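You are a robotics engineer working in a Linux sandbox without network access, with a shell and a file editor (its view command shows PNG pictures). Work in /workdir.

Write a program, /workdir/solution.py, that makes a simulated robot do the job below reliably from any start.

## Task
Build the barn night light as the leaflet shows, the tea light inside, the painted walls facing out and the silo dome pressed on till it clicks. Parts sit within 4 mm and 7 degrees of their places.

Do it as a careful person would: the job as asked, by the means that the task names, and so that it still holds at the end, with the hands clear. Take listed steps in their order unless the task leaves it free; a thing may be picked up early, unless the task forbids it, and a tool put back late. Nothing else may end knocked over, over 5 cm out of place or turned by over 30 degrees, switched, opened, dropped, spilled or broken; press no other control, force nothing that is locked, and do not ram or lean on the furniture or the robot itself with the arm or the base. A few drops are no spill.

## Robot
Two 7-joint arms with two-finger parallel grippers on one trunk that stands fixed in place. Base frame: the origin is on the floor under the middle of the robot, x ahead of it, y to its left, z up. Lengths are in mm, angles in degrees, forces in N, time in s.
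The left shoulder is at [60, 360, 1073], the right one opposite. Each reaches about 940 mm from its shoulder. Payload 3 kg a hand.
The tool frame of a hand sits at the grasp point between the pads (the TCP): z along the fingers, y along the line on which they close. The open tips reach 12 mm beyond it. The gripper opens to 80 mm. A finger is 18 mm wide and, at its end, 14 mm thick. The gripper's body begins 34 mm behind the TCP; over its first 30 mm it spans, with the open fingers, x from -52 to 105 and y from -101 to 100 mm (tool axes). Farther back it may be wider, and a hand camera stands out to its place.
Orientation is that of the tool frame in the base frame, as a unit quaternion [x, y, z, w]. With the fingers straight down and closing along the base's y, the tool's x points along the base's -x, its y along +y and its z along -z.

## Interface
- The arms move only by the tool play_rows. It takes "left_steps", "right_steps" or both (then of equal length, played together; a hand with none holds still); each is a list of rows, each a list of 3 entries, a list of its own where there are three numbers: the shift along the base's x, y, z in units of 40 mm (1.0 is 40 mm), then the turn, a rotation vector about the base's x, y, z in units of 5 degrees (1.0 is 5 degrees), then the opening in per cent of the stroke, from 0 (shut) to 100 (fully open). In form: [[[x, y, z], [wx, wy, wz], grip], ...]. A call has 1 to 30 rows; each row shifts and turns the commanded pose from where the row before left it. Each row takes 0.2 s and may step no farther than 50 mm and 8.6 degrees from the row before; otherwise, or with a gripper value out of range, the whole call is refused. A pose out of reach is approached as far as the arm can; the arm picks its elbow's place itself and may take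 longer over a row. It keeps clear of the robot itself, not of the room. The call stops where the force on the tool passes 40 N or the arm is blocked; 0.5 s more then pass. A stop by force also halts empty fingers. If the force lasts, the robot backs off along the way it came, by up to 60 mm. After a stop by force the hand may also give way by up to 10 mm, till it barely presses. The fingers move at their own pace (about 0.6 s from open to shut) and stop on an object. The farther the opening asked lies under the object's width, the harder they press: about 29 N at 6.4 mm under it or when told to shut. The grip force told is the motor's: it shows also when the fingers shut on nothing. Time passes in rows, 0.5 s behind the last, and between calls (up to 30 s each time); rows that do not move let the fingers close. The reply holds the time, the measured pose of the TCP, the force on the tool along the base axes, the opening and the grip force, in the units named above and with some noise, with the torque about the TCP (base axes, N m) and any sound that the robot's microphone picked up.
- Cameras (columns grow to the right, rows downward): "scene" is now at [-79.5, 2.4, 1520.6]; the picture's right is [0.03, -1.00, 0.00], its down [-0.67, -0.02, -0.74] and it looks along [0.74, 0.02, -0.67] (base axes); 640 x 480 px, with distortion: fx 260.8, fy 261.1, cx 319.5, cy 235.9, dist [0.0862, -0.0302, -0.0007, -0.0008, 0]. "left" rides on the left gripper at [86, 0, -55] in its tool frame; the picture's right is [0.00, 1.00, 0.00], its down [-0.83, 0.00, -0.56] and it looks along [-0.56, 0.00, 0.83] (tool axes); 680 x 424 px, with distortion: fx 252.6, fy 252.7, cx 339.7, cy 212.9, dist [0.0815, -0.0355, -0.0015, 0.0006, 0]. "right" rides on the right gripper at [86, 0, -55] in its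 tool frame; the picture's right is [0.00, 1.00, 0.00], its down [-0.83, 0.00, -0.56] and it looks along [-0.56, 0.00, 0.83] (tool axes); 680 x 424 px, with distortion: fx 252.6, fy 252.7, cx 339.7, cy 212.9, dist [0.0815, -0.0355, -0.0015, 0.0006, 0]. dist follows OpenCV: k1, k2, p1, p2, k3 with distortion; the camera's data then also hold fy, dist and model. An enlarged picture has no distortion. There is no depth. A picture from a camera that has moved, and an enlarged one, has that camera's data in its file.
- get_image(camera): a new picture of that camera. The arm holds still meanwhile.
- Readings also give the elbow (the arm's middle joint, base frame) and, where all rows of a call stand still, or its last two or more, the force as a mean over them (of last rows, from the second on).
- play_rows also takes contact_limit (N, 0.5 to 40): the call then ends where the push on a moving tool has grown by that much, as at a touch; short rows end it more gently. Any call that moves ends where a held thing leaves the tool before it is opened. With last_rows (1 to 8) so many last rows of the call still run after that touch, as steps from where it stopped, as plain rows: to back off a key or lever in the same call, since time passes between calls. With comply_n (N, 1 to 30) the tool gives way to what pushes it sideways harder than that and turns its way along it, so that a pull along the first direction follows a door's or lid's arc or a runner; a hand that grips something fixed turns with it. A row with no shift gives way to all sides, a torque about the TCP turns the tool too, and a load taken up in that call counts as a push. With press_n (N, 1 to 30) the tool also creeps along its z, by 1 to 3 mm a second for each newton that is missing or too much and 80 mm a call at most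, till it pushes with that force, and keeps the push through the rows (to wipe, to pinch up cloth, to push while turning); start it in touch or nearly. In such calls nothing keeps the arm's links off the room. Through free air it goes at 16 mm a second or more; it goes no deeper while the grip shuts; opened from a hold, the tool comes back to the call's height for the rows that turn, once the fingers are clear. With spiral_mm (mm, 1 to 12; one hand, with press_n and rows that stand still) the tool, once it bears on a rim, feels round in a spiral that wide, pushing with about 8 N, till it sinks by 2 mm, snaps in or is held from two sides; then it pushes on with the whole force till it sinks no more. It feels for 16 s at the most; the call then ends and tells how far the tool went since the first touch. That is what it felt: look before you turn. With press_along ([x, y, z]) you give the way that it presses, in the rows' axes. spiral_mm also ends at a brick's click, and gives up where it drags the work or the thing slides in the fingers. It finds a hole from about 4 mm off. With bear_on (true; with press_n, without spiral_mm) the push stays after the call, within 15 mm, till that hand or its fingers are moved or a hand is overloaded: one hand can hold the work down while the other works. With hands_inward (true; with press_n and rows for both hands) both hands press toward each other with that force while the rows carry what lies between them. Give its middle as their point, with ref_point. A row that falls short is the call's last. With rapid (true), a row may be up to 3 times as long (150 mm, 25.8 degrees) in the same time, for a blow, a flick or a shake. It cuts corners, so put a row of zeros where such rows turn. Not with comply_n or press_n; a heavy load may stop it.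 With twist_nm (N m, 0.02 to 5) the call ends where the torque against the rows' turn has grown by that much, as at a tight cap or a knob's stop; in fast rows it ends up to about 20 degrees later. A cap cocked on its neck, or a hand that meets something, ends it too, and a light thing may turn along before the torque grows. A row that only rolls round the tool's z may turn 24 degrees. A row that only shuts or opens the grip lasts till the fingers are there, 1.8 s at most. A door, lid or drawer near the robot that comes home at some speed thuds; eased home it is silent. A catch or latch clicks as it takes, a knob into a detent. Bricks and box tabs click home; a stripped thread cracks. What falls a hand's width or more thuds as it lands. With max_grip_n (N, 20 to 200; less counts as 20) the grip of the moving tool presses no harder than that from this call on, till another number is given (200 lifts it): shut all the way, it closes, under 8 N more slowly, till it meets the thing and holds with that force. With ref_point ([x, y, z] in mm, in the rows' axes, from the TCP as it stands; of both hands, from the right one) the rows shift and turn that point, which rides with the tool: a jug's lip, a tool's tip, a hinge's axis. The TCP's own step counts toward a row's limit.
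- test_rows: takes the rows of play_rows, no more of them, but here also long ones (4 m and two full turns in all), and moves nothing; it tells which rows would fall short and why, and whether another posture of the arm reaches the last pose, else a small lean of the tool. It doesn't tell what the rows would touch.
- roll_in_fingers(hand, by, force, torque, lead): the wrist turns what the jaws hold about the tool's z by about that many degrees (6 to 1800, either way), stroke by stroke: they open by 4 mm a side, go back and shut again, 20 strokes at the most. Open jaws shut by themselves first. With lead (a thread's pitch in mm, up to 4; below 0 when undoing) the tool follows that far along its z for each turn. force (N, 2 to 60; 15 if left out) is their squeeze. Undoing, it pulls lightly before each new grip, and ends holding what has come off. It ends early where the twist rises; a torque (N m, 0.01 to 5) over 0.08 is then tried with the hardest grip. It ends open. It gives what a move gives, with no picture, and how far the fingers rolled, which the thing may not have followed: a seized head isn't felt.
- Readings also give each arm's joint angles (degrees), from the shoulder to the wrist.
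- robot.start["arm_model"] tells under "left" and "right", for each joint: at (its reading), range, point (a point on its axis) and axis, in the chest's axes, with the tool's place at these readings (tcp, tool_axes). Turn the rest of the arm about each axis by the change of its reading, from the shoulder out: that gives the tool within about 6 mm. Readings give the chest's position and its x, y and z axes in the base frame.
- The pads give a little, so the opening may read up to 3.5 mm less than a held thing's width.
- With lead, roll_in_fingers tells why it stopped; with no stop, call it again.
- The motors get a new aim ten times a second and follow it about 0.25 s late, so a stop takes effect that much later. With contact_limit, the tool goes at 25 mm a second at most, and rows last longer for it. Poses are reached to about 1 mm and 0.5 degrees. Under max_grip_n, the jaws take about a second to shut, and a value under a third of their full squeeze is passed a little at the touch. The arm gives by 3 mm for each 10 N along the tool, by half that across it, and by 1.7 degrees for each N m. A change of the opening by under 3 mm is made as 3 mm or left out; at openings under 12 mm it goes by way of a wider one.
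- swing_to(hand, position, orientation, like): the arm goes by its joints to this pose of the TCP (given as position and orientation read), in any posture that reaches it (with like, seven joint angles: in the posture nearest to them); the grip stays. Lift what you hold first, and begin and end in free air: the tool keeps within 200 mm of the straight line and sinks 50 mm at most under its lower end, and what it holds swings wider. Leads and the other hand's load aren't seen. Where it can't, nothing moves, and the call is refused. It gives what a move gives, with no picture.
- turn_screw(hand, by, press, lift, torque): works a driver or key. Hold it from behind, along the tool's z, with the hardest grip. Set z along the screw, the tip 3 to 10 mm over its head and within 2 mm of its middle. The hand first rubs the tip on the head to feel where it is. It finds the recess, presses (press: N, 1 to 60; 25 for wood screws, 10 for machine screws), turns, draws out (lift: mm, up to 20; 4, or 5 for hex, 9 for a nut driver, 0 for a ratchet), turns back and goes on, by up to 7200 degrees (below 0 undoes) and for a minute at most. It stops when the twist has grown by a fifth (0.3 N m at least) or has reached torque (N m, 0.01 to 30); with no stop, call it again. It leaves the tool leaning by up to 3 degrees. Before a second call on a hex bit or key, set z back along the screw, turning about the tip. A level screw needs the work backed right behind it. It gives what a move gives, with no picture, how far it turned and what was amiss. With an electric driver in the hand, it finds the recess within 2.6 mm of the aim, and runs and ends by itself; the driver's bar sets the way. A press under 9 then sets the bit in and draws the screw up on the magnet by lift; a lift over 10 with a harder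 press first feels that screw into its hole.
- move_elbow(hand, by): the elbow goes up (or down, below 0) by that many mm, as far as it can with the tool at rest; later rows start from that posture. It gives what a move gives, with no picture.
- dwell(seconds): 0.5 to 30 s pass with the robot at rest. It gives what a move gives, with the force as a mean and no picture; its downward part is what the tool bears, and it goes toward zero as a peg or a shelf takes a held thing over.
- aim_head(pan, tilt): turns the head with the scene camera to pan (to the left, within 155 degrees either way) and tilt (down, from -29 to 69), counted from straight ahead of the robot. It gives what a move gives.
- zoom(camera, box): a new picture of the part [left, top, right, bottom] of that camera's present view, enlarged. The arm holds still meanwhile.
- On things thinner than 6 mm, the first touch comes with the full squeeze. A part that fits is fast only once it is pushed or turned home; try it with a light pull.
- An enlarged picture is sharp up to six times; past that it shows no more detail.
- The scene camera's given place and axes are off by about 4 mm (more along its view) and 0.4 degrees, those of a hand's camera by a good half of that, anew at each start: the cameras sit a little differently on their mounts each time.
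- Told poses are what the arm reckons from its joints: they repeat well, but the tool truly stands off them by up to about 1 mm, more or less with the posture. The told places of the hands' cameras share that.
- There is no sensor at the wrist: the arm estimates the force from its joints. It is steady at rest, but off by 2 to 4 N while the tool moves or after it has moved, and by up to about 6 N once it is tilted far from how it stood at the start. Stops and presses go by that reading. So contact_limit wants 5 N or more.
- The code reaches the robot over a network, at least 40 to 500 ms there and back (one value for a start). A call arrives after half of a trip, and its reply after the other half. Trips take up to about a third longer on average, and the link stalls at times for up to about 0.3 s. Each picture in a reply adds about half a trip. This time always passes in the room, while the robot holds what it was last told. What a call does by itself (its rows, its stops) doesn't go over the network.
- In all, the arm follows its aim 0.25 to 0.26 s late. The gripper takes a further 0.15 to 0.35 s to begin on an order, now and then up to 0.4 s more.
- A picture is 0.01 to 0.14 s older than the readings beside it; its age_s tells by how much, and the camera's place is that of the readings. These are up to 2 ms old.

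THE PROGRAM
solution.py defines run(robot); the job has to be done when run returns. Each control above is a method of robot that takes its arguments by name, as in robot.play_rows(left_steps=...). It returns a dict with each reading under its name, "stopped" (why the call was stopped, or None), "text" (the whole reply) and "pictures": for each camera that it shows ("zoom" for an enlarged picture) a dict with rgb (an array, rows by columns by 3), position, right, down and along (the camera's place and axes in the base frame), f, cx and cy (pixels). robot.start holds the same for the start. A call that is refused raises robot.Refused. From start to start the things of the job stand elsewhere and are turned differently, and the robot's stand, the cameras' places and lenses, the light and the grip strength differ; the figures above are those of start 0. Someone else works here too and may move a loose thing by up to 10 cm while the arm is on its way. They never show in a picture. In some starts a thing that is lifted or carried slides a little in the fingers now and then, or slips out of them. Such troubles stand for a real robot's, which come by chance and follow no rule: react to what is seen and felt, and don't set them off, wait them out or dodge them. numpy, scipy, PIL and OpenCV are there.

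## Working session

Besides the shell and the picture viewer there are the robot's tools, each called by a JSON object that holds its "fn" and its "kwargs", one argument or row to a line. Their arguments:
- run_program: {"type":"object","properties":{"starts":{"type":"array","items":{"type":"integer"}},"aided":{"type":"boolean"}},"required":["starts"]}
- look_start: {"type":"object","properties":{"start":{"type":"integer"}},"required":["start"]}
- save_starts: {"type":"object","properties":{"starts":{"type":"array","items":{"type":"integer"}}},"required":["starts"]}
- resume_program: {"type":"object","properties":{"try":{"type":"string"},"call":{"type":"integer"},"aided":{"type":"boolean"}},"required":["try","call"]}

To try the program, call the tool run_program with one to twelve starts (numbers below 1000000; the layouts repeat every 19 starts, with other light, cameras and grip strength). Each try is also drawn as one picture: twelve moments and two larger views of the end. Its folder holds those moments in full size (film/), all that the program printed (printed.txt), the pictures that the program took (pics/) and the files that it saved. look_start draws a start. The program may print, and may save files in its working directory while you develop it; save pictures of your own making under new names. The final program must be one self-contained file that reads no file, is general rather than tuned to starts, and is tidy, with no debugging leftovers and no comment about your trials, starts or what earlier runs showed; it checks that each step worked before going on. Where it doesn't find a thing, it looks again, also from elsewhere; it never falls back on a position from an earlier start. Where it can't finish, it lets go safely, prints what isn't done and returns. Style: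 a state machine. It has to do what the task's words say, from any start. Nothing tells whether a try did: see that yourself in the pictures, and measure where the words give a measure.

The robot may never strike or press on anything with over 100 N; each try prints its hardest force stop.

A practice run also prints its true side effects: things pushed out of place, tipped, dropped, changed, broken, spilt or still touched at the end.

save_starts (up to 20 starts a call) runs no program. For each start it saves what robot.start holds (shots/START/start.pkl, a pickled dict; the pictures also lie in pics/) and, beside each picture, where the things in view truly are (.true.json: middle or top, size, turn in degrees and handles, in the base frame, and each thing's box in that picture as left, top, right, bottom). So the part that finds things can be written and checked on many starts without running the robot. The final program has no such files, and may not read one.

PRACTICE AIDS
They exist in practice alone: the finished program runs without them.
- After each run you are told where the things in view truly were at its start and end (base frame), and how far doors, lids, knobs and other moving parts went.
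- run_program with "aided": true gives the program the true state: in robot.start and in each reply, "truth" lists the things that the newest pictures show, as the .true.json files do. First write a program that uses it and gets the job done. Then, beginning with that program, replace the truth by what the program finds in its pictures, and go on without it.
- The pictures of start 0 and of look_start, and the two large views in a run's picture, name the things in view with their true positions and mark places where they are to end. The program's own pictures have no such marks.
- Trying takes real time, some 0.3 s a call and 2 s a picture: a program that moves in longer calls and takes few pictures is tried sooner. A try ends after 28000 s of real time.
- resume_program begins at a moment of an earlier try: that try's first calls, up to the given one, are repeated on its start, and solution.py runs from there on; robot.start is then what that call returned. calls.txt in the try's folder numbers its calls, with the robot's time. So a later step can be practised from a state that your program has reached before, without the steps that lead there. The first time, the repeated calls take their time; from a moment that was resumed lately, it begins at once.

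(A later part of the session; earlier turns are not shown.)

```bash
cd /workdir && wc -l src/*.py && cat src/5_job.py
```

```text
   328 src/1_kit.py
   346 src/2_vision.py
   340 src/3_arm.py
   696 src/4_bench.py
   442 src/5_job.py
  2152 total
# -------------------------------------------------------------------- the job

TOUCH = 9.0             # N; what counts as meeting something
CLICK_FORCE = 31.0
STAND_OFF = 150.0       # of a hand from the part that the other holds out
PATIENCE = 6            # how many troubles in a row are borne
PROBES = [(0, 0), (0, 0), (1.2, 0), (-1.2, 0), (0, 1), (0, -1),     # for a slot, in the tool's axes
          (2.6, 0), (-2.6, 0), (4.8, 0), (-4.8, 0), (7, 0), (-7, 0)]


class Job:
    """The state machine. Each state is a method that returns the next state.

    survey (> seek) (> calibrate) > choose, and from there
        drag > choose                                   to bring a large thing into reach,
        make_room > pick > ... > release > survey       to put a loose part somewhere else,
        make_room > set_free > slide, drag or pick      to get at a part that has fallen,
        pick > carry > insert > release > check (> press > check) > choose      to put a part on.
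    A Trouble in any state leads to recover, and one too many to finish. A part that has fallen
    is found by seek, and turned upright by hand_over between pick and carry.
    """

    def __init__(self, robot):
        self.robot, self.bench = robot, Bench(robot)
        self.todo = list(self.bench.steps)
        self.step = self.haul = self.plan = self.way = None
        self.way_back = None        # the step that returns the held part to where it was taken
        self.touched = None         # the part that the fingers are at work on
        self.surveyed = False       # since the hands were last at work
        self.troubles = self.detours = self.tries = 0

    def run(self):
        state = self.survey
        while state:
            try:
                state = state()
            except Exception as trouble:    # a Trouble, a refused call or a computation that failed
                print(f"Trouble: {trouble}")
                self.troubles += 1
                if state == self.finish:
                    break
                state = self.recover if self.troubles < PATIENCE else self.finish
        left = [step.part.name for step in self.bench.steps if step in self.todo]
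        print("Not done: " + ", ".join(left) if left else "All parts are on.")

    @property
    def arm(self):
        return self.plan.arm

    # The states.

    def survey(self):
        """Looks over the table with the scene camera."""
        if self.todo[0].part.astray:    # it may have leaned on what has since been moved
            self.todo[0].part.lose()
        self.bench.survey()
        self.surveyed = True
        return self.seek if self.bench.missing() else self.choose

    def seek(self):
        """Looks with the hands' cameras for what has fallen or does not show to the scene camera."""
        for thing in self.bench.missing():
            if not self.bench.sweep(thing):
                self.troubles += 2
                raise Trouble(f"cannot find the {thing.name}")
        step, lamp = self.todo[0], self.bench.steps[0]
        if step is self.step and step.part.carrier is step.base and self.tries < 3:
            self.touched = step.part
            return self.check
        _, above, askew = lamp.misfit(lamp.goal)
        if lamp not in self.todo and above > 1.7 and askew > 4.5:
            print(f"The {lamp.part.name} has been knocked out of its place.")
            lamp.part.hand_to(None)
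            lamp.part.astray = True
            self.todo.insert(0, lamp)
        return self.choose

    def calibrate(self):
        """Brings the three cameras into agreement."""
        for arm in self.bench.arms:
            self.bench.calibrate_hand(arm)
        self.bench.calibrate_scene()
        return self.survey

    def choose(self):
        """Decides what comes next: a part, or what has to be moved for its sake."""
        bench = self.bench
        if not self.todo:
            return self.finish
        if not bench.calibrated:
            return self.calibrate
        self.step, self.tries, self.touched = self.todo[0], 0, None
        part = self.step.part
        self.haul = None if part.astray or self.detours >= 2 * PATIENCE else bench.haul_for(part)
        if not self.surveyed and (self.haul or part.carrier is None):
            return self.survey
        if self.haul:
            return self.make_room if bench.in_the_way(self.haul) else self.drag
        return self.pick if self.adopt([self.step]) else self.make_room

    def make_room(self):
        """Finds another place for a thing that hinders the haul or the grasp."""
        bench, wanted = self.bench, self.haul.base if self.haul else self.step.part
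        self.detours += 1
        if self.detours < 2 * PATIENCE:
            for thing in bench.in_the_way(self.haul) if self.haul else bench.hindrances(self.step):
                if self.adopt(bench.asides(thing, wanted, self.haul)):
                    return self.pick
            if wanted.shape is ROOF and bench.overreach(bench.right, wanted.middle()[None, :2]) > 60:
                self.haul = bench.roof_haul(wanted)
                return self.drag
            if wanted.astray:
                return self.set_free
        if wanted is self.todo[0].part:     # from now on it counts as fallen, and may be taken any way
            self.touched = wanted
        raise Trouble(f"there is no way to move the {wanted.name}")

    def set_free(self):
        """Gets at a fallen part that is hemmed in: slides it, or the rack, or takes built plates off again."""
        bench, step = self.bench, self.todo[0]
        plan, self.way = bench.slide_for(step.part)
        if plan:
            self.step, self.plan = step, plan
            return self.slide
        self.haul = bench.freeing_haul(step.part)
        if self.haul:
            return self.drag
        last = bench.step_to_undo(step)
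        if last:
            slot = [] if last.part.shape is GABLE else [last.undone]    # a gable's slot may be out of reach
            if self.adopt(slot + bench.stands(last.part, step.origin if step.origin.known else step.part, 0)):
                in_order = [other for other in bench.steps if other in self.todo + [last]]
                self.todo = [step.undone] + in_order if step.origin.known else in_order
                return self.pick
        raise Trouble(f"there is no way to get at the {step.part.name}")

    def drag(self):
        """Slides a thing over the table."""
        bench, haul, base = self.bench, self.haul, self.haul.base
        self.detours += 1
        for handle in haul.handles:
            goal = haul.goal
            if handle is base:      # the dowel turns in the fingers
                goal = shift(*(apply(goal, DOWEL) - apply(base.pose, DOWEL))) @ base.pose
            plan = bench.plan(base, handle, HAULING_GRASPS[handle.shape], base.pose, goal)
            if plan:
                break
        else:
            raise Trouble(f"cannot reach the {base.name}")
        self.plan = plan
        self.grasp(handle)
        end = goal @ inv(base.pose) @ self.arm.pose
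        end[2, 3] = self.arm.pose[2, 3]
        give = 4 * unit(end[:3, 3] - self.arm.pose[:3, 3])
        self.arm.move((shift(*give) @ end, 6), (end, SLOW))
        base.pose = haul.goal
        self.let_go()
        return self.choose if bench.settle(bench.look(self.arm), base, 25) else self.survey

    def slide(self):
        """Slides a fallen part into the open, with the fingertips pressed on it."""
        bench, arm, part = self.bench, self.arm, self.step.part
        tool = part.pose @ self.plan.grasp.pose
        bench.rest(but=arm)
        bench.travel(arm, raised(tool, 20), 0)
        arm.move((raised(tool, 3), SLOW), (raised(tool, -1), CREEP), touch=TOUCH)
        if arm.pose[2, 3] - tool[2, 3] > 9:
            raise Trouble(f"the hand met something over the {part.name}")
        arm.wipe(self.way)
        part.pose = shift(*self.way) @ part.pose
        arm.move((raised(arm.pose, LOOK_HEIGHT), STEADY))
        return self.survey

    def pick(self):
        """Takes the part and lifts it clear."""
        part = self.step.part
        part.pose = part.pose @ turn(z=self.plan.first)
        self.grasp(part)
        self.way_back = Step(part, part.carrier, part.local, (TAB,) if part.carrier else ())
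        self.take_up(part)
        self.arm.move((backed(self.arm.pose, 14), 2 * SLOW))
        self.bench.draw_in(self.arm, part)
        return self.hand_over if self.plan.then else self.carry

    def hand_over(self):
        """Holds the part out; the other hand measures it from three sides and takes it."""
        bench, part, giver, taker = self.bench, self.step.part, self.plan, self.plan.then
        self.expect_hold()
        bench.travel(giver.arm, bench.meeting(giver, taker)[1] @ giver.hold)
        meant = part.pose @ taker.hold
        self.inspect(taker.arm, meant @ shift(z=-STAND_OFF))
        off = six_of(inv(meant) @ part.pose @ taker.hold)
        if norm(off[:3]) > 4 or norm(off[3:]) > 5:
            self.tries += 1
            held = Plan(giver.arm, replace(giver.grasp, pose=inv(part.local)), 0)
            self.plan = bench.relay(self.step, [held]) or held
            if not self.plan.then or self.tries > PATIENCE:
                raise Trouble(f"the {part.name} has slid too far")
            bench.rest(but=giver.arm)
            return self.hand_over
        part.pose = part.pose @ turn(z=taker.first)
        tool = part.pose @ taker.grasp.pose
        taker.arm.move((tool @ shift(z=-55), STEADY), opening=taker.grasp.opening)
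        if not taker.arm.move((tool, SLOW), touch=TOUCH):
            taker.arm.shut_on(part)
        self.plan, leaver = (taker, giver) if taker.arm.holds(taker.grasp.width) else (giver, taker)
        self.take_up(part)
        leaver.arm.set_grip(leaver.grasp.opening)
        leaver.arm.move((leaver.arm.pose @ shift(z=-STAND_OFF), STEADY))
        bench.rest(but=self.arm)
        if leaver is taker:
            raise Trouble(f"the {taker.arm.side} hand missed the {part.name}")
        self.tries = 0
        return self.hand_over if self.plan.then else self.carry

    def carry(self):
        """Brings the part over its place."""
        self.expect_hold()
        self.bench.travel(self.arm, self.tool_at(max(self.step.entries, default=0) + 32))
        return self.insert

    def insert(self):
        """Lines the part up by sight and lowers it till it is in; each new try is a little to the side."""
        step, arm = self.step, self.arm
        entry = max(step.entries, default=0)
        self.line_up()
        if not arm.move((self.tool_at(entry + 12), 2 * SLOW), (self.tool_at(entry + 5), SLOW), touch=TOUCH):
            self.line_up()
            legs = []
            for height in step.entries:
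                legs += [(self.tool_at(height + 1.5), SLOW), (self.tool_at(max(height - 2.5, step.short)), CREEP)]
            bottom = (step.short or -1.5) - max(self.sag() - 1, 0)
            if min(step.entries, default=9) > step.short + 4:
                legs += [(self.tool_at(step.short + 1.5), SLOW if step.short else SLOW / 2)]
            arm.move(*legs, (self.tool_at(bottom), CREEP), touch=TOUCH)
        self.expect_hold()
        if step.part.pose[2, 3] - step.release[2, 3] < 1.8 + 1.5 * step.clicks:
            return self.release
        self.tries += 1
        arm.move((raised(arm.pose, self.tool_at(entry + 15)[2, 3] - arm.pose[2, 3]), 2 * SLOW))
        if self.tries >= len(PROBES):
            raise Trouble(f"the {step.part.name} does not go in")
        return self.insert

    def release(self):
        """Lets go of the part, after pushing it home if it is one that clicks."""
        step, way_back = self.step, self.way_back
        if step.clicks:
            self.arm.push(CLICK_FORCE)
        step.part.carrier, step.part.local, step.part.astray = step.base, step.seat, False
        self.way_back, self.tries = None, 0
        self.let_go()
        if step is self.todo[0]:
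            return self.check
        if step is not way_back:
            self.troubles = 0
        return self.survey

    def check(self):
        """Looks whether the part sits in its place."""
        bench, step, part = self.bench, self.step, self.step.part
        for viewpoint in bench.viewpoints(self.arm, part)[:4]:
            bench.travel(self.arm, viewpoint)
            view = bench.look(self.arm, np.vstack([part.corners() + d for d in box(50, 50, (0,), 0)[0]]))
            self.find_base(view)
            match = fit([view], part, (0.4, 0.4, 3, 2, 2, 0 if part.shape in ROUND else 1), 6)
            aside, above, askew = step.misfit(step.goal)
            if match.good(0.45) and aside < 3:
                break
            part.local = step.seat
        else:
            raise Trouble(f"the {part.name} does not show in its place")
        unclicked = step.clicks and not self.arm.clicked and (above > 1 or not self.tries)
        if above > 1.9 + 0.6 * self.tries or askew > 4 + self.tries or unclicked:
            return self.press
        print(f"The {part.name} is on the {step.base.name}.")
        self.todo.pop(0)
        self.troubles = self.detours = 0
        return self.choose

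    def press(self):
        """Presses the part home with the shut fingers."""
        step, part, arm = self.step, self.step.part, self.arm
        self.tries += 1
        choices = grasps(-12, (part.shape.corners[:, 2].max() + 12 - PAD_MIDDLE,), (0, 90, 180, -90), (0, 15))
        plan = self.bench.plan(part, part, choices, part.pose, step.goal, arms=[arm])
        if self.tries > 2 or not plan:
            if step.clicks:     # a pull on it could lift the board
                return self.finish
            raise Trouble(f"the {part.name} does not go home")
        home = step.goal @ plan.grasp.pose
        proud = part.pose[2, 3] - step.goal[2, 3]
        self.bench.travel(arm, raised(home, proud + 20), 0)
        arm.move((raised(home, proud + 4), SLOW), (raised(home, -4), CREEP), touch=TOUCH)
        if step.clicks:
            arm.push(CLICK_FORCE)
        arm.move((raised(arm.pose, LOOK_HEIGHT), STEADY))
        part.local = step.seat
        return self.check

    def recover(self):
        """Takes back a part that is still held; otherwise frees the hand for a fresh look."""
        if self.holding() and not self.step.part.astray:
            self.step, self.plan.last, self.tries = self.way_back, 0, 0
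            return self.carry
        self.free_hand()
        return self.survey

    def finish(self):
        """Sets down what is still held and takes the hands away."""
        self.free_hand()
        self.bench.rest()

    # What the states share.

    def adopt(self, steps):
        """Takes on the first of the steps for which there is a plan. True if there is one."""
        for step in steps:
            plan = self.bench.route(step)
            if plan:
                self.step, self.plan = step, plan
                return True
        return False

    def tool_at(self, height):
        """The tool's pose that has the held part so far over its seat."""
        tool = self.step.release @ turn(z=self.plan.last) @ inv(self.step.part.local)
        probe = apply(turn(z=twist_of(tool)), (*PROBES[self.tries % len(PROBES)], height - self.step.short))
        return shift(*probe) @ tool

    def grasp(self, part):
        """Goes over the part, looks, goes down and shuts the fingers on it."""
        bench, arm, grasp, base = self.bench, self.arm, self.plan.grasp, part.root()
        small = base in bench.loose()
        self.surveyed, self.touched = False, part if part.astray else None
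        bench.rest(but=arm)
        bench.travel(arm, backed(part.pose @ grasp.pose, LOOK_HEIGHT), grasp.opening)
        if not bench.settle(bench.look(arm, part.corners() if small else None), base, 8):
            raise Trouble(f"the {base.name} is not where it was")
        tool = part.pose @ grasp.pose
        if abs(wrap(twist_of(tool) - twist_of(arm.pose))) > 20:
            raise Trouble(f"the {base.name} faces another way")
        overlap = part.corners()[:, 2].max() - tool[2, 3] + 13
        arm.move((backed(tool, overlap + 8), STEADY))
        if small:
            seen = part.pose
            if not bench.settle(bench.look(arm), part, 4) or norm(apply(part.pose - seen, part.shape.middle)) > 2:
                raise Trouble(f"the {part.name} has moved")
            part.pose = seen
        self.touched = None if part is bench.board else part
        if arm.move((backed(tool, 4), SLOW), touch=TOUCH) or arm.move((tool, SLOW / 2), touch=TOUCH):
            if norm((arm.pose - tool)[:3, 3]) > 2:
                raise Trouble(f"the fingers met something at the {part.name}")
            arm.move((backed(arm.pose, 1.5), SLOW))
        arm.shut_on(part)
        if not arm.holds(grasp.width):
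            raise Trouble(f"the fingers missed the {part.name}")

    def inspect(self, arm, viewpoint):
        """Measures the part in the other hand, in which it may have slid or turned."""
        part, views = self.step.part, []
        extent = part.middle() + (part.shape.radius + 20) * np.vstack([np.eye(3), -np.eye(3)])
        for roll in (-70, 70, 0):
            if arm.strain(viewpoint @ turn(z=roll)) < np.inf or not roll:
                arm.move((viewpoint @ turn(z=roll), FAST), opening=80)
                views.append(self.bench.look(arm, extent))
        slid = [raised(self.arm.pose @ turn(y=by) @ part.local, -sag)
                for by in (0, -20, 20, -45, 45) for sag in (0, 8, 16)]
        if not (refine(views, part, (3, 3, 3, 1, 1, 1), 6, 0.68) or best_fit(views, part, slid)):
            raise Trouble(f"the {part.name} does not show in the hand")

    def take_up(self, part):
        """Notes that the hand has the part, centred by its pads."""
        part.hand_to(self.arm.palm)
        off = six_of(part.local @ self.plan.grasp.pose) * (1, 0, 1, 0, 1, 0)
        part.local, self.arm.clicked = motion(off) @ inv(self.plan.grasp.pose), False

    def holding(self):
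        return self.way_back is not None and self.arm.holds(self.plan.grasp.width)

    def expect_hold(self):
        if not self.holding():
            raise Trouble(f"the {self.step.part.name} has slipped out")

    def let_go(self):
        self.arm.set_grip(min(self.plan.grasp.width + 10, 80))
        self.arm.move((backed(self.arm.pose, LOOK_HEIGHT), STEADY))

    def free_hand(self):
        """Sets down what is held where it was taken, lets go, and no longer trusts that part's pose."""
        if self.way_back and self.arm.laden and self.arm.opening > 3:
            above = shift(*self.way_back.goal[:2, 3], self.bench.top() + 110) @ DOWN
            if not self.step.part.astray:
                above = raised(self.way_back.goal @ inv(self.step.part.local), 50)
            self.bench.rest(but=self.arm)
            self.bench.travel(self.arm, above)
            self.arm.move((raised(self.arm.pose, TABLE_HEIGHT + 14 - self.arm.pose[2, 3]), SLOW), touch=TOUCH)
        if self.touched:
            self.touched.lose()
            self.touched.astray = True
        self.touched = self.way_back = None
        if self.plan and self.arm.grip == 0:
            self.let_go()

    def find_base(self, view):
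        """Fits what the part goes on. True if it shows."""
        base = self.step.base
        found = self.bench.settle(view, base.root(), 4)
        if base.carrier:
            found = refine([view], base, (1, 1, 0.5, 0.5, 0.5, 1), 3)
        return found

    def sag(self):
        """How far the held part has slid down in the fingers."""
        return (self.arm.pose @ inv(self.plan.grasp.pose))[2, 3] - self.step.part.pose[2, 3]

    def line_up(self):
        """Measures the place and the held part, which may have slid, in one picture."""
        arm, part = self.arm, self.step.part
        self.expect_hold()
        view = self.bench.look(arm)
        if self.step.base and not self.find_base(view):
            raise Trouble(f"the {self.step.base.name} is not where it was")
        upright = shift(*arm.pose[:3, 3]) @ turn(z=twist_of(arm.pose))
        held = best = part.pose
        best_score = 0.4
        drops = [0] + [sag - self.sag() for sag in range(0, 25, 3) if abs(sag - self.sag()) > 1]
        asides = (0,) if part.shape in PLATES else (0, -3, 3, -6, 6)    # a plate shows only its edge
        for aside, drop in itertools.product(asides, drops):
            if best_score > (0.7 if aside else 0.95):
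                break
            part.pose, slid = shift(*aside * upright[:3, 0] - drop * UP) @ held, aside or drop
            spread = (1.2 if aside else 0.4, 0.5, 1.2 if slid else 0.4, 0.2, 0.4, 0.2)
            match = fit([view], part, spread, 2.2 if slid else 3, upright)
            score = (match.share + match.least) / 2 + (-0.1 if aside else 0 if drop else 0.1) / (1 + self.tries)
            if score > best_score:
                best, best_score = part.pose, score
        part.pose = best


def run(robot):
    Job(robot).run()
```

```bash
cd /workdir && cat src/4_bench.py | head -400
```

```text
# ------------------------------------------------------ the bench and its plan

UPRIGHT_REACH = 786.0       # from the shoulder, with the fingers straight down and some to spare
LOOK_HEIGHT = 60.0          # of the hand over a grasp when it looks
EDGE_ROOM = 150.0           # from the table's edge; a plate that falls may tumble this far
MEETING = (700, 0, 1085)    # where the hands pass a part
PICTURE = np.array([680, 424])


def flat(pose):
    return np.array([*pose[:2, 3], yaw_of(pose)])


def spots(places, points):
    """Where points (k, 2) of a thing lie when it stands at places (..., x y yaw)."""
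    turned = np.exp(1j * np.radians(places[..., None, 2])) * (np.array(points) @ (1, 1j))
    return places[..., None, :2] + np.stack([turned.real, turned.imag], -1)


def footprint(size):
    return oblong(0, 0, *size[:2])


def outside(places, size, points):
    """How far the nearest of the points (..., k, 2) lies outside a slab at these places."""
    local = ((points - places[..., None, :2]) @ (1, 1j)) * np.exp(-1j * np.radians(places[..., None, 2]))
    over = np.stack([abs(local.real), abs(local.imag)], -1) - size[:2]
    return (norm(np.maximum(over, 0)) + np.minimum(over.max(-1), 0)).min(-1)


def between(boards, racks):
    return np.minimum(outside(boards, BOARD_SIZE, spots(racks, footprint(RACK_SIZE))),
                      outside(racks, RACK_SIZE, spots(boards, footprint(BOARD_SIZE))))


def cheapest(plans, count=None):
    return sorted((plan for plan in plans if plan and plan.cost < np.inf), key=lambda plan: plan.cost)[:count]


def girth(thing):
    return norm(thing.corners()[:, :2] - thing.middle()[:2]).max()


def levelled(thing):
    """The thing's pose without the slight errors in tilt and height that a fit leaves in what rests flat."""
    upright = max(np.vstack([thing.pose[:3, :3].T, -thing.pose[:3, :3].T]), key=lambda axis: axis[2])
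    tilt = np.degrees(np.cross(upright, UP)) * (angle(upright, UP) < 2.5)
    pose = shift(*thing.middle()) @ turn(*tilt) @ shift(*-thing.middle()) @ thing.pose
    lowest = apply(pose, thing.shape.corners)[:, 2].min()
    rise = min((TABLE_HEIGHT + level - lowest for level in (0, RACK_SIZE[2], BOARD_SIZE[2])), key=abs)
    return raised(pose, rise * (abs(rise) < 2))


@dataclass
class Plan:
    """A grasp that suits both ends of a move."""
    arm: Arm
    grasp: Grasp
    cost: float
    first: int = 0          # how far a round part counts as turned where it is taken,
    last: int = 0           # and how far it is turned in its place
    then: "Plan" = None     # how the other hand takes the part over

    @property
    def hold(self):
        return turn(z=self.first) @ self.grasp.pose


@dataclass
class Haul:
    """A slide of the board, the rack or the roof over the table, by itself or by something that stands in it."""
    base: Thing
    handles: list
    way: np.ndarray         # x, y and yaw along it

    @property
    def size(self):
        return self.base.shape.half_size

    @property
    def goal(self):
        return shift(*self.way[-1, :2], self.base.pose[2, 3]) @ turn(z=self.way[-1, 2])


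class Bench:
    """What is known of the table and its things, and the ways to look at and reach them."""

    def __init__(self, robot):
        self.robot = robot
        self.arms = self.left, self.right = Arm(robot, "left"), Arm(robot, "right")
        self.board, self.rack = Thing("board", BOARD), Thing("rack", RACK)
        self.steps = leaflet(self.board, self.rack)
        self.things = [self.board, self.rack] + [step.part for step in self.steps]
        self.scene_error = np.eye(4)
        self.front_edge = self.overview = self.rack_home = None
        self.calibrated = False
        self.ignored = []           # things thought away while planning

    def known(self):
        return [thing for thing in self.things if thing.known and thing not in self.ignored]

    def loose(self):
        return [thing for thing in self.known()[2:] if thing.carrier is None]

    def missing(self):
        return sorted((thing for thing in self.things if thing.local is None), key=lambda t: -t.shape.radius)

    def top(self):
        return max([thing.corners()[:, 2].max() for thing in self.known()] + [TABLE_HEIGHT + 120])

    # Getting about.

    def travel(self, arm, goal, opening=None):
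        """Up, across above everything, and down to the goal."""
        carried = [t for t in arm.hand + self.known() if t.rides_on(arm.palm)]
        points = apply(inv(arm.pose), np.vstack([t.corners() for t in carried]))
        hang = max(-(points @ pose[2, :3]).min() for pose in [arm.pose] + arm.line(arm.pose, goal))
        track = np.linspace(arm.pose[:2, 3], goal[:2, 3], 20)
        tops = [t.corners()[:, 2].max() for t in self.known()
                if t not in carried and norm(track - t.middle()[:2]).min() < 150 + girth(t)]
        level = max(max(tops + [TABLE_HEIGHT + 75]) + 28 + hang, min(arm.pose[2, 3], goal[2, 3]))
        up, over = (raised(pose, max(level - pose[2, 3], 0)) for pose in (arm.pose, goal))
        if up[2, 3] > arm.pose[2, 3] + 3:
            arm.move((up, FAST))
        arm.raise_elbow()
        arm.move((over, FAST), opening=opening)
        if over[2, 3] > goal[2, 3] + 1:
            arm.move((goal, 2 * STEADY))

    def stays_clear(self, things, way, room):
        """Whether the things, shifted this way, keep that room from all others, or as much as they have now."""
        for thing in things:
            stages = [Thing(thing.name, thing.shape, None, shift(*way * k / 8) @ thing.pose) for k in range(9)]
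            for other in self.known():
                gaps = [room] if other in things else [gap(stage, other) for stage in stages]
                if min(gaps) < min(gaps[0] - 1, room):
                    return False
        return True

    def draw_in(self, arm, part):
        """Lifts a plate that is near the table's edge away from it."""
        inward = EDGE_ROOM - self.on_table(arm.pose[:2, 3])
        if inward > 25 and part.shape in PLATES:
            arm.move((raised(arm.pose, 20), FAST))
            for way in grid([inward], [0], (60, 100, 140)):
                if arm.strain(shift(*way) @ arm.pose) < 1 and self.stays_clear(arm.hand + [part], way, 15):
                    arm.move((shift(*way) @ arm.pose, FAST))
                    break

    def rest(self, but=None):
        """Takes the arms out of the way and out of the scene camera's view."""
        for arm in self.arms:
            if arm is not but and norm(arm.pose[:3, 3] - arm.rest[:3, 3]) > 20:
                if self.board.known:
                    self.travel(arm, arm.rest)
                arm.swing_to_rest()

    # Looking.

    def view(self, picture, camera):
        hands = [piece for arm in self.arms for piece in make_hand(arm.pose, arm.opening)]
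        return View(picture, camera, self.things + hands)

    def look(self, arm, points=None):
        """A picture from the hand, enlarged on the points if there are any."""
        low, high = np.zeros(2), PICTURE
        if points is not None:
            local = apply(inv(arm.pose @ arm.mount), points)
            pixels = PICTURE / 2 + 260 * local[:, :2] / np.maximum(local[:, 2:], 1)
            size = PICTURE * np.clip(((np.ptp(pixels, axis=0) + 50) / PICTURE).max(), 0.3, 1)
            low = np.clip((pixels.min(0) + pixels.max(0) - size) / 2, 0, PICTURE - size)
            high = low + size
        picture = self.robot.zoom(camera=arm.side, box=[int(v) for v in (*low, *high)])["pictures"]["zoom"]
        arm.palm.pose = camera_of(picture) @ inv(arm.told_mount)
        return self.view(picture, arm.pose @ arm.mount)

    @staticmethod
    def aimed(arm, target, bearing, height):
        """The pose with this bearing and height from which the camera looks at the target, or near it."""
        camera = shift(z=height) @ bearing @ arm.mount
        seen = camera[:3, 3] + camera[:3, 2] * (target[2] - camera[2, 3]) / camera[2, 2]
        pose = shift(*(target - seen)[:2], height) @ bearing
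        while arm.posture(pose)[0] < 30:
            pose[:2, 3] += 5 * unit(arm.shoulder[:2] - pose[:2, 3])
        return pose

    def viewpoints(self, arm, thing):
        """Poses of the hand for looking at the thing, those that show most of it first."""
        def merit(pose):
            blank = {"rgb": np.zeros((*PICTURE[::-1], 3)), "f": 500, "cx": PICTURE[0] / 2, "cy": PICTURE[1] / 2}
            view = View(blank, pose @ arm.mount, self.things)
            contrast = np.minimum(norm(view.edges([thing])[2]) - 30, 40).clip(0).sum()
            return contrast / (150 + abs(arm.posture(pose)[2] - arm.posture(arm.pose)[2]))

        poses = [self.aimed(arm, thing.middle(), turn(z=side) @ DOWN, self.top() + 45) for side in range(-150, 180, 30)]
        return sorted((pose for pose in poses if arm.strain(pose) < 1), key=merit, reverse=True)

    def survey(self):
        """Finds the table and all that stands on it with the scene camera."""
        self.rest()
        self.robot.aim_head(pan=2, tilt=42)
        picture = self.robot.zoom(camera="scene", box=[160, 120, 480, 360])["pictures"]["zoom"]
        view = self.overview = self.view(picture, self.scene_error @ camera_of(picture))
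        view.balance()
        if self.front_edge is None:
            self.find_table(view)
        for thing in self.known():
            if not (thing.carrier or thing.astray or self.settle(view, thing, 6, 0)):
                thing.lose()
        for thing in self.missing():
            if not thing.astray:
                self.search(view, thing)

    def sweep(self, thing):
        """Looks for the thing with the hands' cameras, from where it last was outward. True if it is found."""
        last = apply(thing.last_pose, thing.shape.middle)[:2]
        for site in [last] + sorted(grid((620, 800), range(-500, 600, 200)), key=lambda site: norm(site - last)):
            if self.locate(thing, site) and (norm(thing.middle()[:2] - site) < 50
                                             or self.locate(thing, thing.middle()[:2])):
                return True
        return False

    def locate(self, thing, site):
        """Looks at the site from three sides for the thing, however it lies."""
        arm, site, views = self.left if site[1] > -60 else self.right, np.append(site, TABLE_HEIGHT + 15), []
        self.rest(but=arm)
        for side in (50, -60, -140):
            pose = self.aimed(arm, site, turn(z=side * arm.sign) @ turn(y=12) @ DOWN, 990)
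            if arm.strain(pose) < 1:
                self.travel(arm, pose, 80)
                views.append(self.look(arm, site + max(85, thing.shape.radius) * grid((-1, 1), (-1, 1), [0])))
        if not views:
            return thing.known
        thing.lose()
        if thing.shape in (BOARD, RACK):
            while views and not thing.known:
                views[0].balance()
                self.search(views.pop(0), thing)
            return thing.known
        for other in self.known():
            if other.carrier is self.rack:      # a knock may have left it leaning in its slot
                refine(views, other, (0, 0.3, 0, 5, 0, 0), 8, 0.6)
            elif other.shape is TEA_LIGHT and other.carrier:    # or on the rim of its recess
                refine(views, other, (3, 3, 3, 6, 6, 0), 6, 0.8)
            elif other.shape in (BOARD, RACK):
                refine(views, other, (2, 2, 0, 0, 0, 0.5), 3, 0.6)
        thing.astray = True
        step = next(step for step in self.steps if step.part is thing)
        likely = [thing.last_pose] + [place.pose for place in step.haunts]
        found = best_fit(views, thing, likely + tumbles(views, thing, site, self.on_table), rounds=6)
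        thing.local = levelled(thing) if found else None
        for place in step.haunts * found:
            if step.sits_in(place):
                thing.hand_to(place.carrier)
                thing.astray = False
        return found

    def find_table(self, view):
        xs, ys = np.arange(400, 1000, 2.0), np.arange(-400, 400, 10.0)
        pixels = view.project(np.stack(np.meshgrid(xs, ys, TABLE_HEIGHT), -1)[:, :, 0])
        colours = view.sample(view.rgb, pixels)
        bare = (norm(unit(colours) - unit(TABLE_COLOUR)) < 0.06) & (norm(colours) > 0.75 * norm(TABLE_COLOUR))
        begins = xs[(gaussian_filter1d(bare * 1.0, 2, axis=1) > 0.5).argmax(1)]
        self.front_edge = least_squares(lambda line: np.polyval(line, ys) - begins,
                                        [0, np.median(begins)], loss="cauchy", f_scale=3).x

    def on_table(self, points):
        """How far behind the table's front edge the points (..., 2) lie."""
        return points[..., 0] - np.polyval(self.front_edge, points[..., 1])

    @staticmethod
    def settle(view, thing, reach, rise=1.0):
        """Fits a thing that rests near where it is thought to be."""
        before = thing.pose
        slab, rise = thing.shape in (BOARD, RACK), rise * (thing.shape.radius > 60)
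        spread = (reach, reach, rise, 0, 0, 0 if thing.shape in ROUND else 60 * reach / thing.shape.radius)
        if not thing.astray:
            thing.pose = raised(before, TABLE_HEIGHT - thing.corners()[:, 2].min())
        match = fit([view], thing, spread, reach, shift(*thing.middle()))
        if thing.shape is CUPOLA and norm(view.eye - thing.middle()) < 300:     # only its louvres tell its front
            first = thing.pose
            thing.pose = first @ turn(z=90 if yaw_of(first) < -90 else -90)
            other = fit([view], thing, spread, 2, shift(*thing.middle()))
            if (other.share - 0.5) * other.count > (match.share - 0.5) * match.count + 5:
                match = other
            else:
                thing.pose = first
        found = match.good(0.42 if slab or thing.astray else 0.55)
        if not found:
            thing.pose = before
        return found

    def search(self, view, thing):
        """Looks for a thing all over a picture."""
        yaws = {BOARD: range(-150, -29, 6), RACK: range(-138, -41, 6), ROOF: range(-180, 0, 10),
                CUPOLA: range(-120, -30, 30)}.get(thing.shape, [-90])
        stances = [shift(z=TABLE_HEIGHT - thing.shape.corners[:, 2].min()) @ turn(z=yaw) for yaw in yaws]
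        thing.carrier = thing.local = best = None
        large = thing.shape.radius > 60     # on such a one an error in the camera's height spoils the match
        best_share = 0.2 if large else 0.62
        for thing.local in view.guesses(thing.shape, stances, 6):
            match = fit([view], thing, (10, 10, 0, 0, 0, 15 * (len(yaws) > 1)), 12)
            if match.share > best_share and match.count > 50 and all(
                    gap(thing, other) > -3 for other in self.known() if not other.rides_on(thing)):
                best, best_share = thing.pose, match.share
        thing.local = best
        if large and thing.known:
            thing.local = best if fit([view], thing, (12, 12, 12, 0.5, 0.5, 1), 5).good(0.62) else None

    def calibrate_hand(self, arm):
        """Finds how the hand's camera sits on its mount, from views of the board from all sides."""
        self.rest(but=arm)
        views = []
        for side in (-110, -55, 0, 55) if arm is self.left else (110, 55, 0, -55):
            target = apply(self.board.pose, (-50 * arm.sign, -30, 0))
            self.travel(arm, self.aimed(arm, target, turn(z=side) @ turn(y=18) @ DOWN, target[2] + 180), 80)
            view = self.look(arm)
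            if any(refine([view], self.board, (doubt, doubt, 4, 0.7, 0.7, 3), 2 * doubt, 0.6) for doubt in (8, 18)):
                views.append((arm.pose, inv(view.camera) @ self.board.pose))
        if len(views) < 3:
            raise Trouble(f"the {arm.side} camera does not find the board")

        def mount_and_board(x):
            return arm.told_mount @ motion(x[:6]), shift(*x[6:9]) @ turn(z=x[9])

        def errors(x):
            mount, board = mount_and_board(x)
            seen = [six_of(inv(board) @ tool @ mount @ shown) / (0.4, 0.4, 0.4, 0.1, 0.1, 0.06)
                    for tool, shown in views]
            level = (x[8] - TABLE_HEIGHT - BOARD_SIZE[2]) / 0.5
            return np.r_[np.ravel(seen), x[:6] / (2.5, 2.5, 2.5, 0.3, 0.3, 0.3), level]

        start = np.r_[np.zeros(6), self.board.pose[:3, 3], yaw_of(self.board.pose)]
        arm.mount, self.board.pose = mount_and_board(least_squares(errors, start, loss="soft_l1", f_scale=2).x)

    def calibrate_scene(self):
        """Shifts the scene camera so that it sees the board where the hands have found it."""
        measured = self.board.pose
        if not any(refine([self.overview], self.board, (reach, reach, 10, 0, 0, 2), reach, 0.6) for reach in (14, 36)):
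            raise Trouble("the board has moved")
        self.scene_error = measured @ inv(self.board.pose)
        self.board.pose, self.front_edge, self.calibrated = measured, None, True

    # Choosing grasps.

    def crowding(self, tool, opening, part):
        """How tight it is for the hand on its way down to this pose: 0 if free, inf if it would touch."""
        cost = 0.0
        for height in (0, 20, 50):
            hand = make_hand(backed(tool, height), opening)
            lowest = [piece.corners()[:, 2].min() - TABLE_HEIGHT for piece in hand]
            rooms = np.array([gap(piece, thing, 9) for piece in hand for thing in self.known()
                              if thing is not part or piece is hand[0]] + [lowest[0] - 3])
            if rooms.min() < 1 or min(lowest) < 1.5:
                return np.inf
            cost = max(cost, 4 * (np.maximum(1 - rooms / 9, 0) ** 2).sum())
        return cost

    def plan(self, mover, part, choices, start, goal, turns=(0,), arms=None):
        """The best grasp of `part` that takes `mover` from start to goal, either of them with any of the turns."""
        rest, hold = mover.local, inv(mover.pose) @ part.pose

        def in_reach(arm, grasp, pose):
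            tools = [pose @ turn(z=by) @ hold @ grasp.pose for by in turns]
            return sorted((cost, by) for cost, by in zip(map(arm.effort, tools), turns) if cost < np.inf)

        def clearest(grasp, pose, ranked, bound):
            best = None
            for cost, by in ranked:
                if cost < bound - 0.3:
                    mover.pose = pose @ turn(z=by)
                    cost += self.crowding(part.pose @ grasp.pose, grasp.opening, part)
                    if cost < bound:
                        bound, best = cost, by
            return bound, best

        options = [(arm, grasp, in_reach(arm, grasp, start), in_reach(arm, grasp, goal))
                   for arm in arms or self.arms for grasp in choices]
        options = sorted((o for o in options if o[2] and o[3]), key=lambda o: o[1].cost + o[2][0][0] + o[3][0][0])
        best, bound = None, 1e3
        for arm, grasp, starts, ends in options:
            start_cost, first = clearest(grasp, start, starts, bound - grasp.cost - ends[0][0])
            end_cost, last = clearest(grasp, goal, ends, bound - grasp.cost - start_cost)
            if first is not None and last is not None:
                bound = grasp.cost + start_cost + end_cost
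                best = Plan(arm, grasp, bound, first, last)
        mover.local = rest
        return best

    def route(self, step):
        """The plan for a step, if there is one."""
        part = step.part
        plan = self.plan(part, part, step.choices, part.pose, step.release, step.turns)
        return plan or (self.relay(step, self.pickups(part)) if part.astray else None)

    # Turning a fallen part upright, by passing it from hand to hand.

    @staticmethod
    def slips_on(part, grasp, *ways):
        """Whether the hand can come along its fingers, and from these ways, and shut with only its pads touching."""
```

```bash
cd /workdir && cat src/4_bench.py | tail -n +401
```

```text
        alone = Thing(part.name, part.shape, None, np.eye(4))
        hands = [make_hand(grasp.pose, grasp.width + 3)] + [
            make_hand(shift(*back * way) @ grasp.pose, grasp.opening - 2)
            for back in (12, 30) for way in (-grasp.pose[:3, 2], *ways)]
        return grasp.cost < np.inf and grasp.width < 75 and all(
            gap(piece, alone, 4) > (3 if piece.shape is PALM else 0.3) for hand in hands for piece in hand)

    def pickups(self, part):
        """The plans that take up the part as it lies."""
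        for pose in PINCHES[part.shape]:
            tool = part.pose @ pose
            lean = norm(lean_of(tool))
            if lean < 62 and min(arm.effort(tool) for arm in self.arms) < np.inf:
                grasp = self.clear_pinch(part, pose)
                for arm in self.arms:
                    yield Plan(arm, grasp, grasp.cost + lean / 30 + arm.effort(part.pose @ grasp.pose))

    def clear_pinch(self, part, pose):
        """The best pinch close to this pose that has the fingertips clear of what the part lies on and by."""
        tool, best = part.pose @ pose, Grasp(pose, 0, np.inf)
        fingers = make_hand(tool, pinch(part.shape, pose).width + 4)[1:]
        floors = [min(finger.corners()[:, 2].min() - TABLE_HEIGHT for finger in fingers)]
        floors.append(min(floors + [gap(finger, slab) for finger in fingers for slab in (self.board, self.rack)]))
        way = (inv(part.pose) @ backed(tool, 1) - pose)[:3, 3]
        for aside in (0, -5, 5):
            for rise in np.unique(np.maximum(1.6 - np.c_[floors], (0, 4, 7.5))):
                grasp = pinch(part.shape, shift(*rise * way + aside * np.cross(way, pose[:3, 1])) @ pose)
                if grasp.cost < best.cost and self.slips_on(part, grasp, way):
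                    grasp.cost += max(self.crowding(part.pose @ grasp.pose, opening, part)
                                      for opening in (grasp.width, grasp.opening))
                    best = min(best, grasp, key=lambda grasp: grasp.cost)
            if best.cost < np.inf:
                break
        return best

    def meeting(self, giver, taker):
        """How awkward a handover is, and the part's pose for it, with the hands pointing down and inward."""
        both = giver, taker
        left, right = [plan.hold[:3, 2] for plan in both][::giver.arm.sign]
        if giver.arm is taker.arm or angle(left, right) < 85:
            return np.inf, None
        frame = shift(*(giver.hold + taker.hold)[:3, 3] / 2)
        across, up = unit(right - left), unit(1e-4 * giver.hold[:3, 0] - left - right)
        frame[:3, :3] = np.column_stack([np.cross(across, up), across, up])
        poses = [shift(*MEETING) @ turn(y=pitch) @ inv(frame) for pitch in (0, -25)]
        strains = [sum(plan.arm.strain(pose @ plan.hold) for plan in both) for pose in poses]
        cost = min(strains) + 3 + angle(left, right) / 90
        for backs in (0, 0), (0, 30), (30, 0):
            if cost < np.inf:
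                hands = [make_hand(plan.hold @ shift(z=-back), plan.grasp.opening) for plan, back in zip(both, backs)]
                room = min(gap(a, b) for a, b in itertools.product(*hands))
                cost += (15 - room) ** 2 / 80 if room > 4 else np.inf
        return cost, poses[np.argmin(strains)]

    def handovers(self, givers, takers):
        """Those of the givers that can pass the part on, each with the best of the takers to follow it."""
        takers = cheapest(takers)
        for giver in givers:
            best, bound = None, np.inf
            for taker in takers:
                cost = taker.cost + self.meeting(giver, taker)[0] if taker.cost + 5 < bound else np.inf
                if cost < bound:
                    best, bound = taker, cost
            if best:
                yield Plan(giver.arm, giver.grasp, giver.cost + bound, then=best)

    def relay(self, step, starts):
        """The best plan that leads from one of the starts, over as few handovers as will do, to the step's place."""
        part, starts = step.part, cheapest(starts)
        if not starts:
            return None
        holds = [pinch(part.shape, pose) for pose in PINCHES[part.shape][::2]]
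        holds = [replace(grasp, cost=1 + 2 * grasp.cost) for grasp in holds
                 if grasp.cost < 2 and self.slips_on(part, grasp)]
        steep = [grasp for grasp in holds if norm(lean_of(grasp.pose)) < 62 and abs(grasp.pose[2, 1]) < 0.1
                 and norm(apply(grasp.pose, PAD_MIDDLE * UP)[:2]) < 1 and len(step.turns) == 1]
        takers = [replace(plan, first=by) for arm in self.arms for choices in (step.choices, steep)
                  for plan in cheapest((self.plan(part, part, [grasp], step.release, step.release, step.turns, [arm])
                                        for grasp in choices), 8) for by in step.turns[::2]]
        for _ in range(3):
            plans = cheapest(itertools.islice(self.handovers(starts, takers), 10))
            if plans:
                break
            middles = [Plan(arm, grasp, grasp.cost) for grasp in holds for arm in self.arms]
            takers += list(self.handovers(middles, takers))
        return plans[0] if plans else None

    # Bringing the board and the rack into reach.

    def overreach(self, arm, points):
        return norm(points - arm.shoulder[:2]).max(-1) - UPRIGHT_REACH

    def haul_for(self, part):
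        """The haul that has to come before this part, if any."""
        if self.rack_home is None:
            self.rack_home = flat(self.rack.pose) + (-8, 24, 0)     # a little room for the board
        if part.shape is TEA_LIGHT:
            return None
        return self.rack_haul() or (self.board_haul() if part.shape is GABLE else None)

    def best_haul(self, base, handles, ways, costs):
        """The cheapest of the ways (n, k, 3) on which the board and the rack stay apart."""
        board, rack = (ways, flat(self.rack.pose)) if base is self.board else (flat(self.board.pose), ways)
        room = between(board, rack)
        costs = costs + 40 * np.maximum(np.minimum(room[:, 0] - 1, 14) - room.min(1), 0)
        costs += 10 * np.maximum(14 - room[:, -1], 0) + 0.1 * norm((ways[:, -1] - ways[:, 0]) * (1, 1, 4))
        way = ways[costs.argmin()]
        return Haul(base, handles, way) if norm((way[-1] - way[0]) * (1, 1, 3)) > 7 else None

    def handles(self):
        """The plates in the rack's slots, the best to haul it by first."""
        parts = [thing for thing in self.things if thing.carrier is self.rack and thing.local[2, 3] < TAB - 1]
        return sorted(parts, key=lambda part: (part.shape is not SUNFLOWER, abs(part.local[0, 3])))

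    def rack_haul(self):
        """The rack comes forward while its plates are out of reach, and then goes back."""
        parts = self.handles()
        if not parts:
            return None
        here, slots = flat(self.rack.pose), [part.local[:2, 3] for part in parts]
        ends = self.rack_home + grid(np.arange(-200, 1, 4), np.arange(0, 41, 4), [0])
        too_far = self.overreach(self.left, spots(ends, slots))
        if self.overreach(self.left, spots(self.rack_home, slots)) < 0:
            ends, too_far = self.rack_home[None], np.zeros(1)
            if norm((here - self.rack_home) * (1, 1, 1.5)) < 14:
                return None
        elif self.overreach(self.left, spots(here, slots)) < 4:
            return None
        costs = 10 * np.maximum(too_far + 6, 0)
        return self.best_haul(self.rack, parts, np.linspace(here, ends, 9, axis=1), costs)

    def board_haul(self):
        """The board comes by its dowel till the front gable can go in, and by that gable the rest of the way."""
        gable = self.steps[1].part
        steered = gable.carrier is self.board
        far_points = [(-35, 66), (-150, 58), (142, 58), (170, -14)] if steered else [(-35, -22)]

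        def misfits(places):
            too_far = self.overreach(self.left, spots(places, far_points))
            overhang = 5 - self.on_table(spots(places, [(-134, -66), (94, -66)])).min(-1)
            if not steered:
                return np.stack([too_far, overhang], -1)
            return np.stack([too_far, overhang, 8 - between(places, self.rack_home),
                             self.overreach(self.right, spots(places, [DOWEL[:2]]))], -1)

        here = flat(self.board.pose)
        if misfits(here).max() < 4:
            return None
        if steered:
            ends = grid(np.arange(560, 760, 4), np.arange(-100, 240, 5), np.arange(-126, -70, 2))
            ends = ends[np.argsort(misfits(ends).max(1))[:4000]]
            ways = np.linspace(here, ends, 9, axis=1)
        else:
            ways = self.trailing(here, grid(np.arange(-160, 61, 4), np.arange(-80, 121, 4)))
        corners = self.on_table(spots(ways[:, -1], footprint(BOARD_SIZE))).min(1)
        misfit = misfits(ways[:, -1])
        costs = (10 * np.maximum(misfit, 0) + np.maximum(misfit + 12, 0) ** 2 / 8).sum(1)
        return self.best_haul(self.board, [gable if steered else self.board], ways,
                              costs + 0.5 * np.maximum(10 - corners, 0))

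    @staticmethod
    def trailing(here, pulls):
        """The ways of the board when its dowel is pulled by so much; it swings as it follows."""
        friction_radius, stages = 125, 8
        ways = [np.tile(here, (len(pulls), 1))]
        for _ in range(stages):
            dowel = spots(ways[-1], [DOWEL[:2]])[:, 0]
            lever, pull = dowel - ways[-1][:, :2], pulls / stages
            swing = (lever[:, 0] * pull[:, 1] - lever[:, 1] * pull[:, 0]) / (friction_radius ** 2 + norm(lever) ** 2)
            at_dowel = np.c_[dowel + pull, ways[-1][:, 2] + np.degrees(swing)]
            ways.append(np.c_[spots(at_dowel, [-DOWEL[:2]])[:, 0], at_dowel[:, 2]])
        return np.stack(ways, 1)

    # Making room.

    def hindrances(self, step):
        """The fewest loose or racked neighbours without which the step could be done, nearest first."""
        gaps = {t: gap(t, step.part, 130) for t in self.known()[2:] if t.carrier in (None, self.rack)}
        near = sorted((t for t in gaps if t is not step.part and gaps[t] < 130),
                      key=lambda t: (t.carrier is self.rack and t not in self.handles(), gaps[t]))
        self.ignored, hindering = near, []
        if near and self.route(step):
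            while near:
                thing = near.pop()
                self.ignored = near + hindering
                if not self.route(step):
                    hindering.insert(0, thing)
        self.ignored = []
        return hindering

    def freeing_haul(self, part):
        """The rack comes nearer with a fallen part that lies on it, and goes away from one that lies beside it."""
        here, corners = flat(self.rack.pose), part.corners()[:, :2]
        if not self.handles() or outside(here, RACK_SIZE, corners) > 60:
            return None
        on_top = outside(here, RACK_SIZE, part.middle()[None, :2]) < -3
        ends = here + grid(np.arange(-40, 1, 10), np.arange(0, 61, 10), [0])
        costs = ends[:, 0] if on_top else -outside(ends, RACK_SIZE, corners)
        overhang = -self.on_table(spots(ends, footprint(RACK_SIZE))).min(1)
        return self.best_haul(self.rack, self.handles(), np.linspace(here, ends, 9, axis=1),
                              costs + 3 * np.maximum(overhang - 30, 0))

    def slide_for(self, part):
        """How the shut fingers can slide a fallen part to where it can be taken up: their plan and their way."""
        start, middle, floor = part.pose, part.middle(), part.corners()[:, 2].min()
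        axis, best, bound = abs(start[2, :3]).argmax(), (None, None), np.inf
        face, half = start[:3, axis] * np.sign(start[2, axis]), part.shape.half_size[axis]
        if part.shape is TEA_LIGHT or face[2] < 0.75 or half > 18:
            return best
        laid = shift(*middle[:2], floor + half) @ turn(*unit(np.cross(face, UP)) * angle(face, UP)) @ shift(*-middle)
        slabs = [slab for slab in (self.board, self.rack) if abs(slab.pose[2, 3] - floor) < 3]
        ends = 0.6 * np.delete(start[:3, :3] * part.shape.half_size, axis, 1).T
        tips = [Grasp(inv(start) @ shift(*middle + off) @ tip.pose, 0, tip.cost + 3 * off.any(), 0)
                for off in (0 * UP, *ends, *-ends)
                for tip in grasps(0, (half + 12 - PAD_MIDDLE,), ANY_TURN, (0, 20, 40, 52))]
        tips = [plan.grasp for plan in cheapest((self.plan(part, part, [tip], start, start) for tip in tips), 80)]
        for length, heading in itertools.product(range(35, 180, 35), range(0, 360, 20)) if tips else ():
            way = apply(turn(z=heading), (length, 0, 0))
            end = (middle + way)[None, :2]
            borne = floor < TABLE_HEIGHT + 3 or any(outside(flat(s.pose), s.shape.half_size, end) < -15 for s in slabs)
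            if not (borne and self.on_table(end) > 40 and self.stays_clear([part], way, -1)):
                continue
            part.pose = shift(*way) @ laid @ start
            free = all(gap(part, other) > -3 for other in self.known() if other is not part)
            cost = length / 70 + min((plan.cost for plan in self.pickups(part)) if free else (), default=np.inf)
            part.pose = start
            plan = cost < bound and self.plan(part, part, tips, start, shift(*way) @ start)
            if plan and cost + plan.cost < bound and self.stays_clear([part, *make_hand(start @ plan.hold, 0)], way, 0):
                best, bound = (plan, way), cost + plan.cost
        return best

    def roof_haul(self, roof):
        """The roof comes nearer by the end of its ridge if it stands too far off to be lifted."""
        here = flat(roof.pose)
        ways = np.linspace(here, here + grid(np.arange(-70, -19, 10), np.arange(-60, 61, 15), [0]), 9, axis=1)
        others = np.vstack([apply(t.pose, t.shape.points[::8]) for t in self.known() if t is not roof])
        room = outside(ways, roof.shape.half_size, others[:, :2]).min(1)
        costs = self.overreach(self.right, ways[:, -1:, :2]) + 10 * np.maximum(25 - room, 0)
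        return Haul(roof, [roof], ways[costs.argmin()])

    def in_the_way(self, haul):
        """The loose things that a haul would push or hem in."""
        def hindered(thing):
            room = outside(haul.way, haul.size, thing.corners()[:, :2])
            return room.min() < min(room[0] - 3, 25) or (thing.shape is CUPOLA and room[-1] < min(room[0], 60))
        return [thing for thing in self.loose() if hindered(thing)]

    def asides(self, thing, wanted, haul):
        """Steps that would take the thing out of the way of the wanted one, best first."""
        if thing.carrier is not self.rack:
            places = self.free_places(thing, haul)
            return [Step(thing, None, place, ()) for place in places[:1] + places[5::len(places) // 8 + 1]]
        return self.stands(thing, wanted, gap(thing, wanted, 300) + 10)

    def stands(self, plate, shunned, room):
        """Steps that would stand the plate on the rack with that much room to the shunned thing, most room first."""
        stands = [Thing(plate.name, plate.shape, self.rack, shift(x, y, TAB))
                  for x, y in grid((-90, -30, 30, 90), (-68, 0, 70))]
        others = [other for other in self.known() if other not in (plate, self.rack)]
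        return [Step(plate, self.rack, stand.local, ()) for stand in sorted(stands, key=lambda s: -gap(s, shunned, 300))
                if min(gap(stand, other, 24) for other in others) >= 24 and gap(stand, shunned, 300) > room]

    def step_to_undo(self, step):
        """The last step done, if taking the latest plates off again would free this step's fallen part."""
        done = [other for other in reversed(self.steps) if other.part.carrier is other.base]
        latest = list(itertools.takewhile(lambda other: other.part.shape in PLATES, done))
        self.ignored = [other.part for other in latest]
        if step.origin.known:       # it can wait in the rack till they are on again
            frees = latest and (self.route(step.undone) or self.slide_for(step.part)[0])
        else:
            frees = latest and step is self.steps[0] and self.route(step)
        self.ignored = []
        return latest[0] if frees else None

    def free_places(self, thing, haul):
        """Poses on bare table, to the right of the work, in which the thing could wait; nearest first."""
        places = np.stack(np.meshgrid(*SEARCHED, TABLE_HEIGHT), -1)[:, :, 0]
        pixels = self.overview.project(places)
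        bare = (self.overview.sample(self.overview.likeness(TABLE_COLOUR), pixels) > 0.4) & self.overview.shows(pixels)
        bare = cv2.medianBlur(bare.astype(np.uint8), 3)
        points = places[::3, ::3, :2].reshape(-1, 2)
        room = 4 * cv2.distanceTransform(bare, cv2.DIST_L2, 3)[::3, ::3].ravel() + 25
        room = np.minimum(room, self.on_table(points) + 20)
        for other in self.loose():
            room = np.minimum(room, norm(points - other.middle()[:2]) - girth(other))
        slabs = [(flat(self.board.pose)[None], BOARD_SIZE), (flat(self.rack.pose)[None], RACK_SIZE)]
        for way, size in slabs + ([(haul.way, haul.size)] if haul else []):
            room = np.minimum(room, outside(way[:, None], size, points[:, None]).min(0) - 25)
        room -= girth(thing)
        cost = (norm(points - thing.middle()[:2]) + 3 * np.maximum(points[:, 1] + 240, 0)
                + 6 * np.maximum(60 - room, 0))
        free = np.flatnonzero((room > 38) & (self.overreach(self.right, points[:, None]) < -20))
        height = TABLE_HEIGHT - thing.shape.corners[:, 2].min()
        return [shift(*points[k], height) @ turn(z=-90) for k in free[np.argsort(cost[free])]]
```

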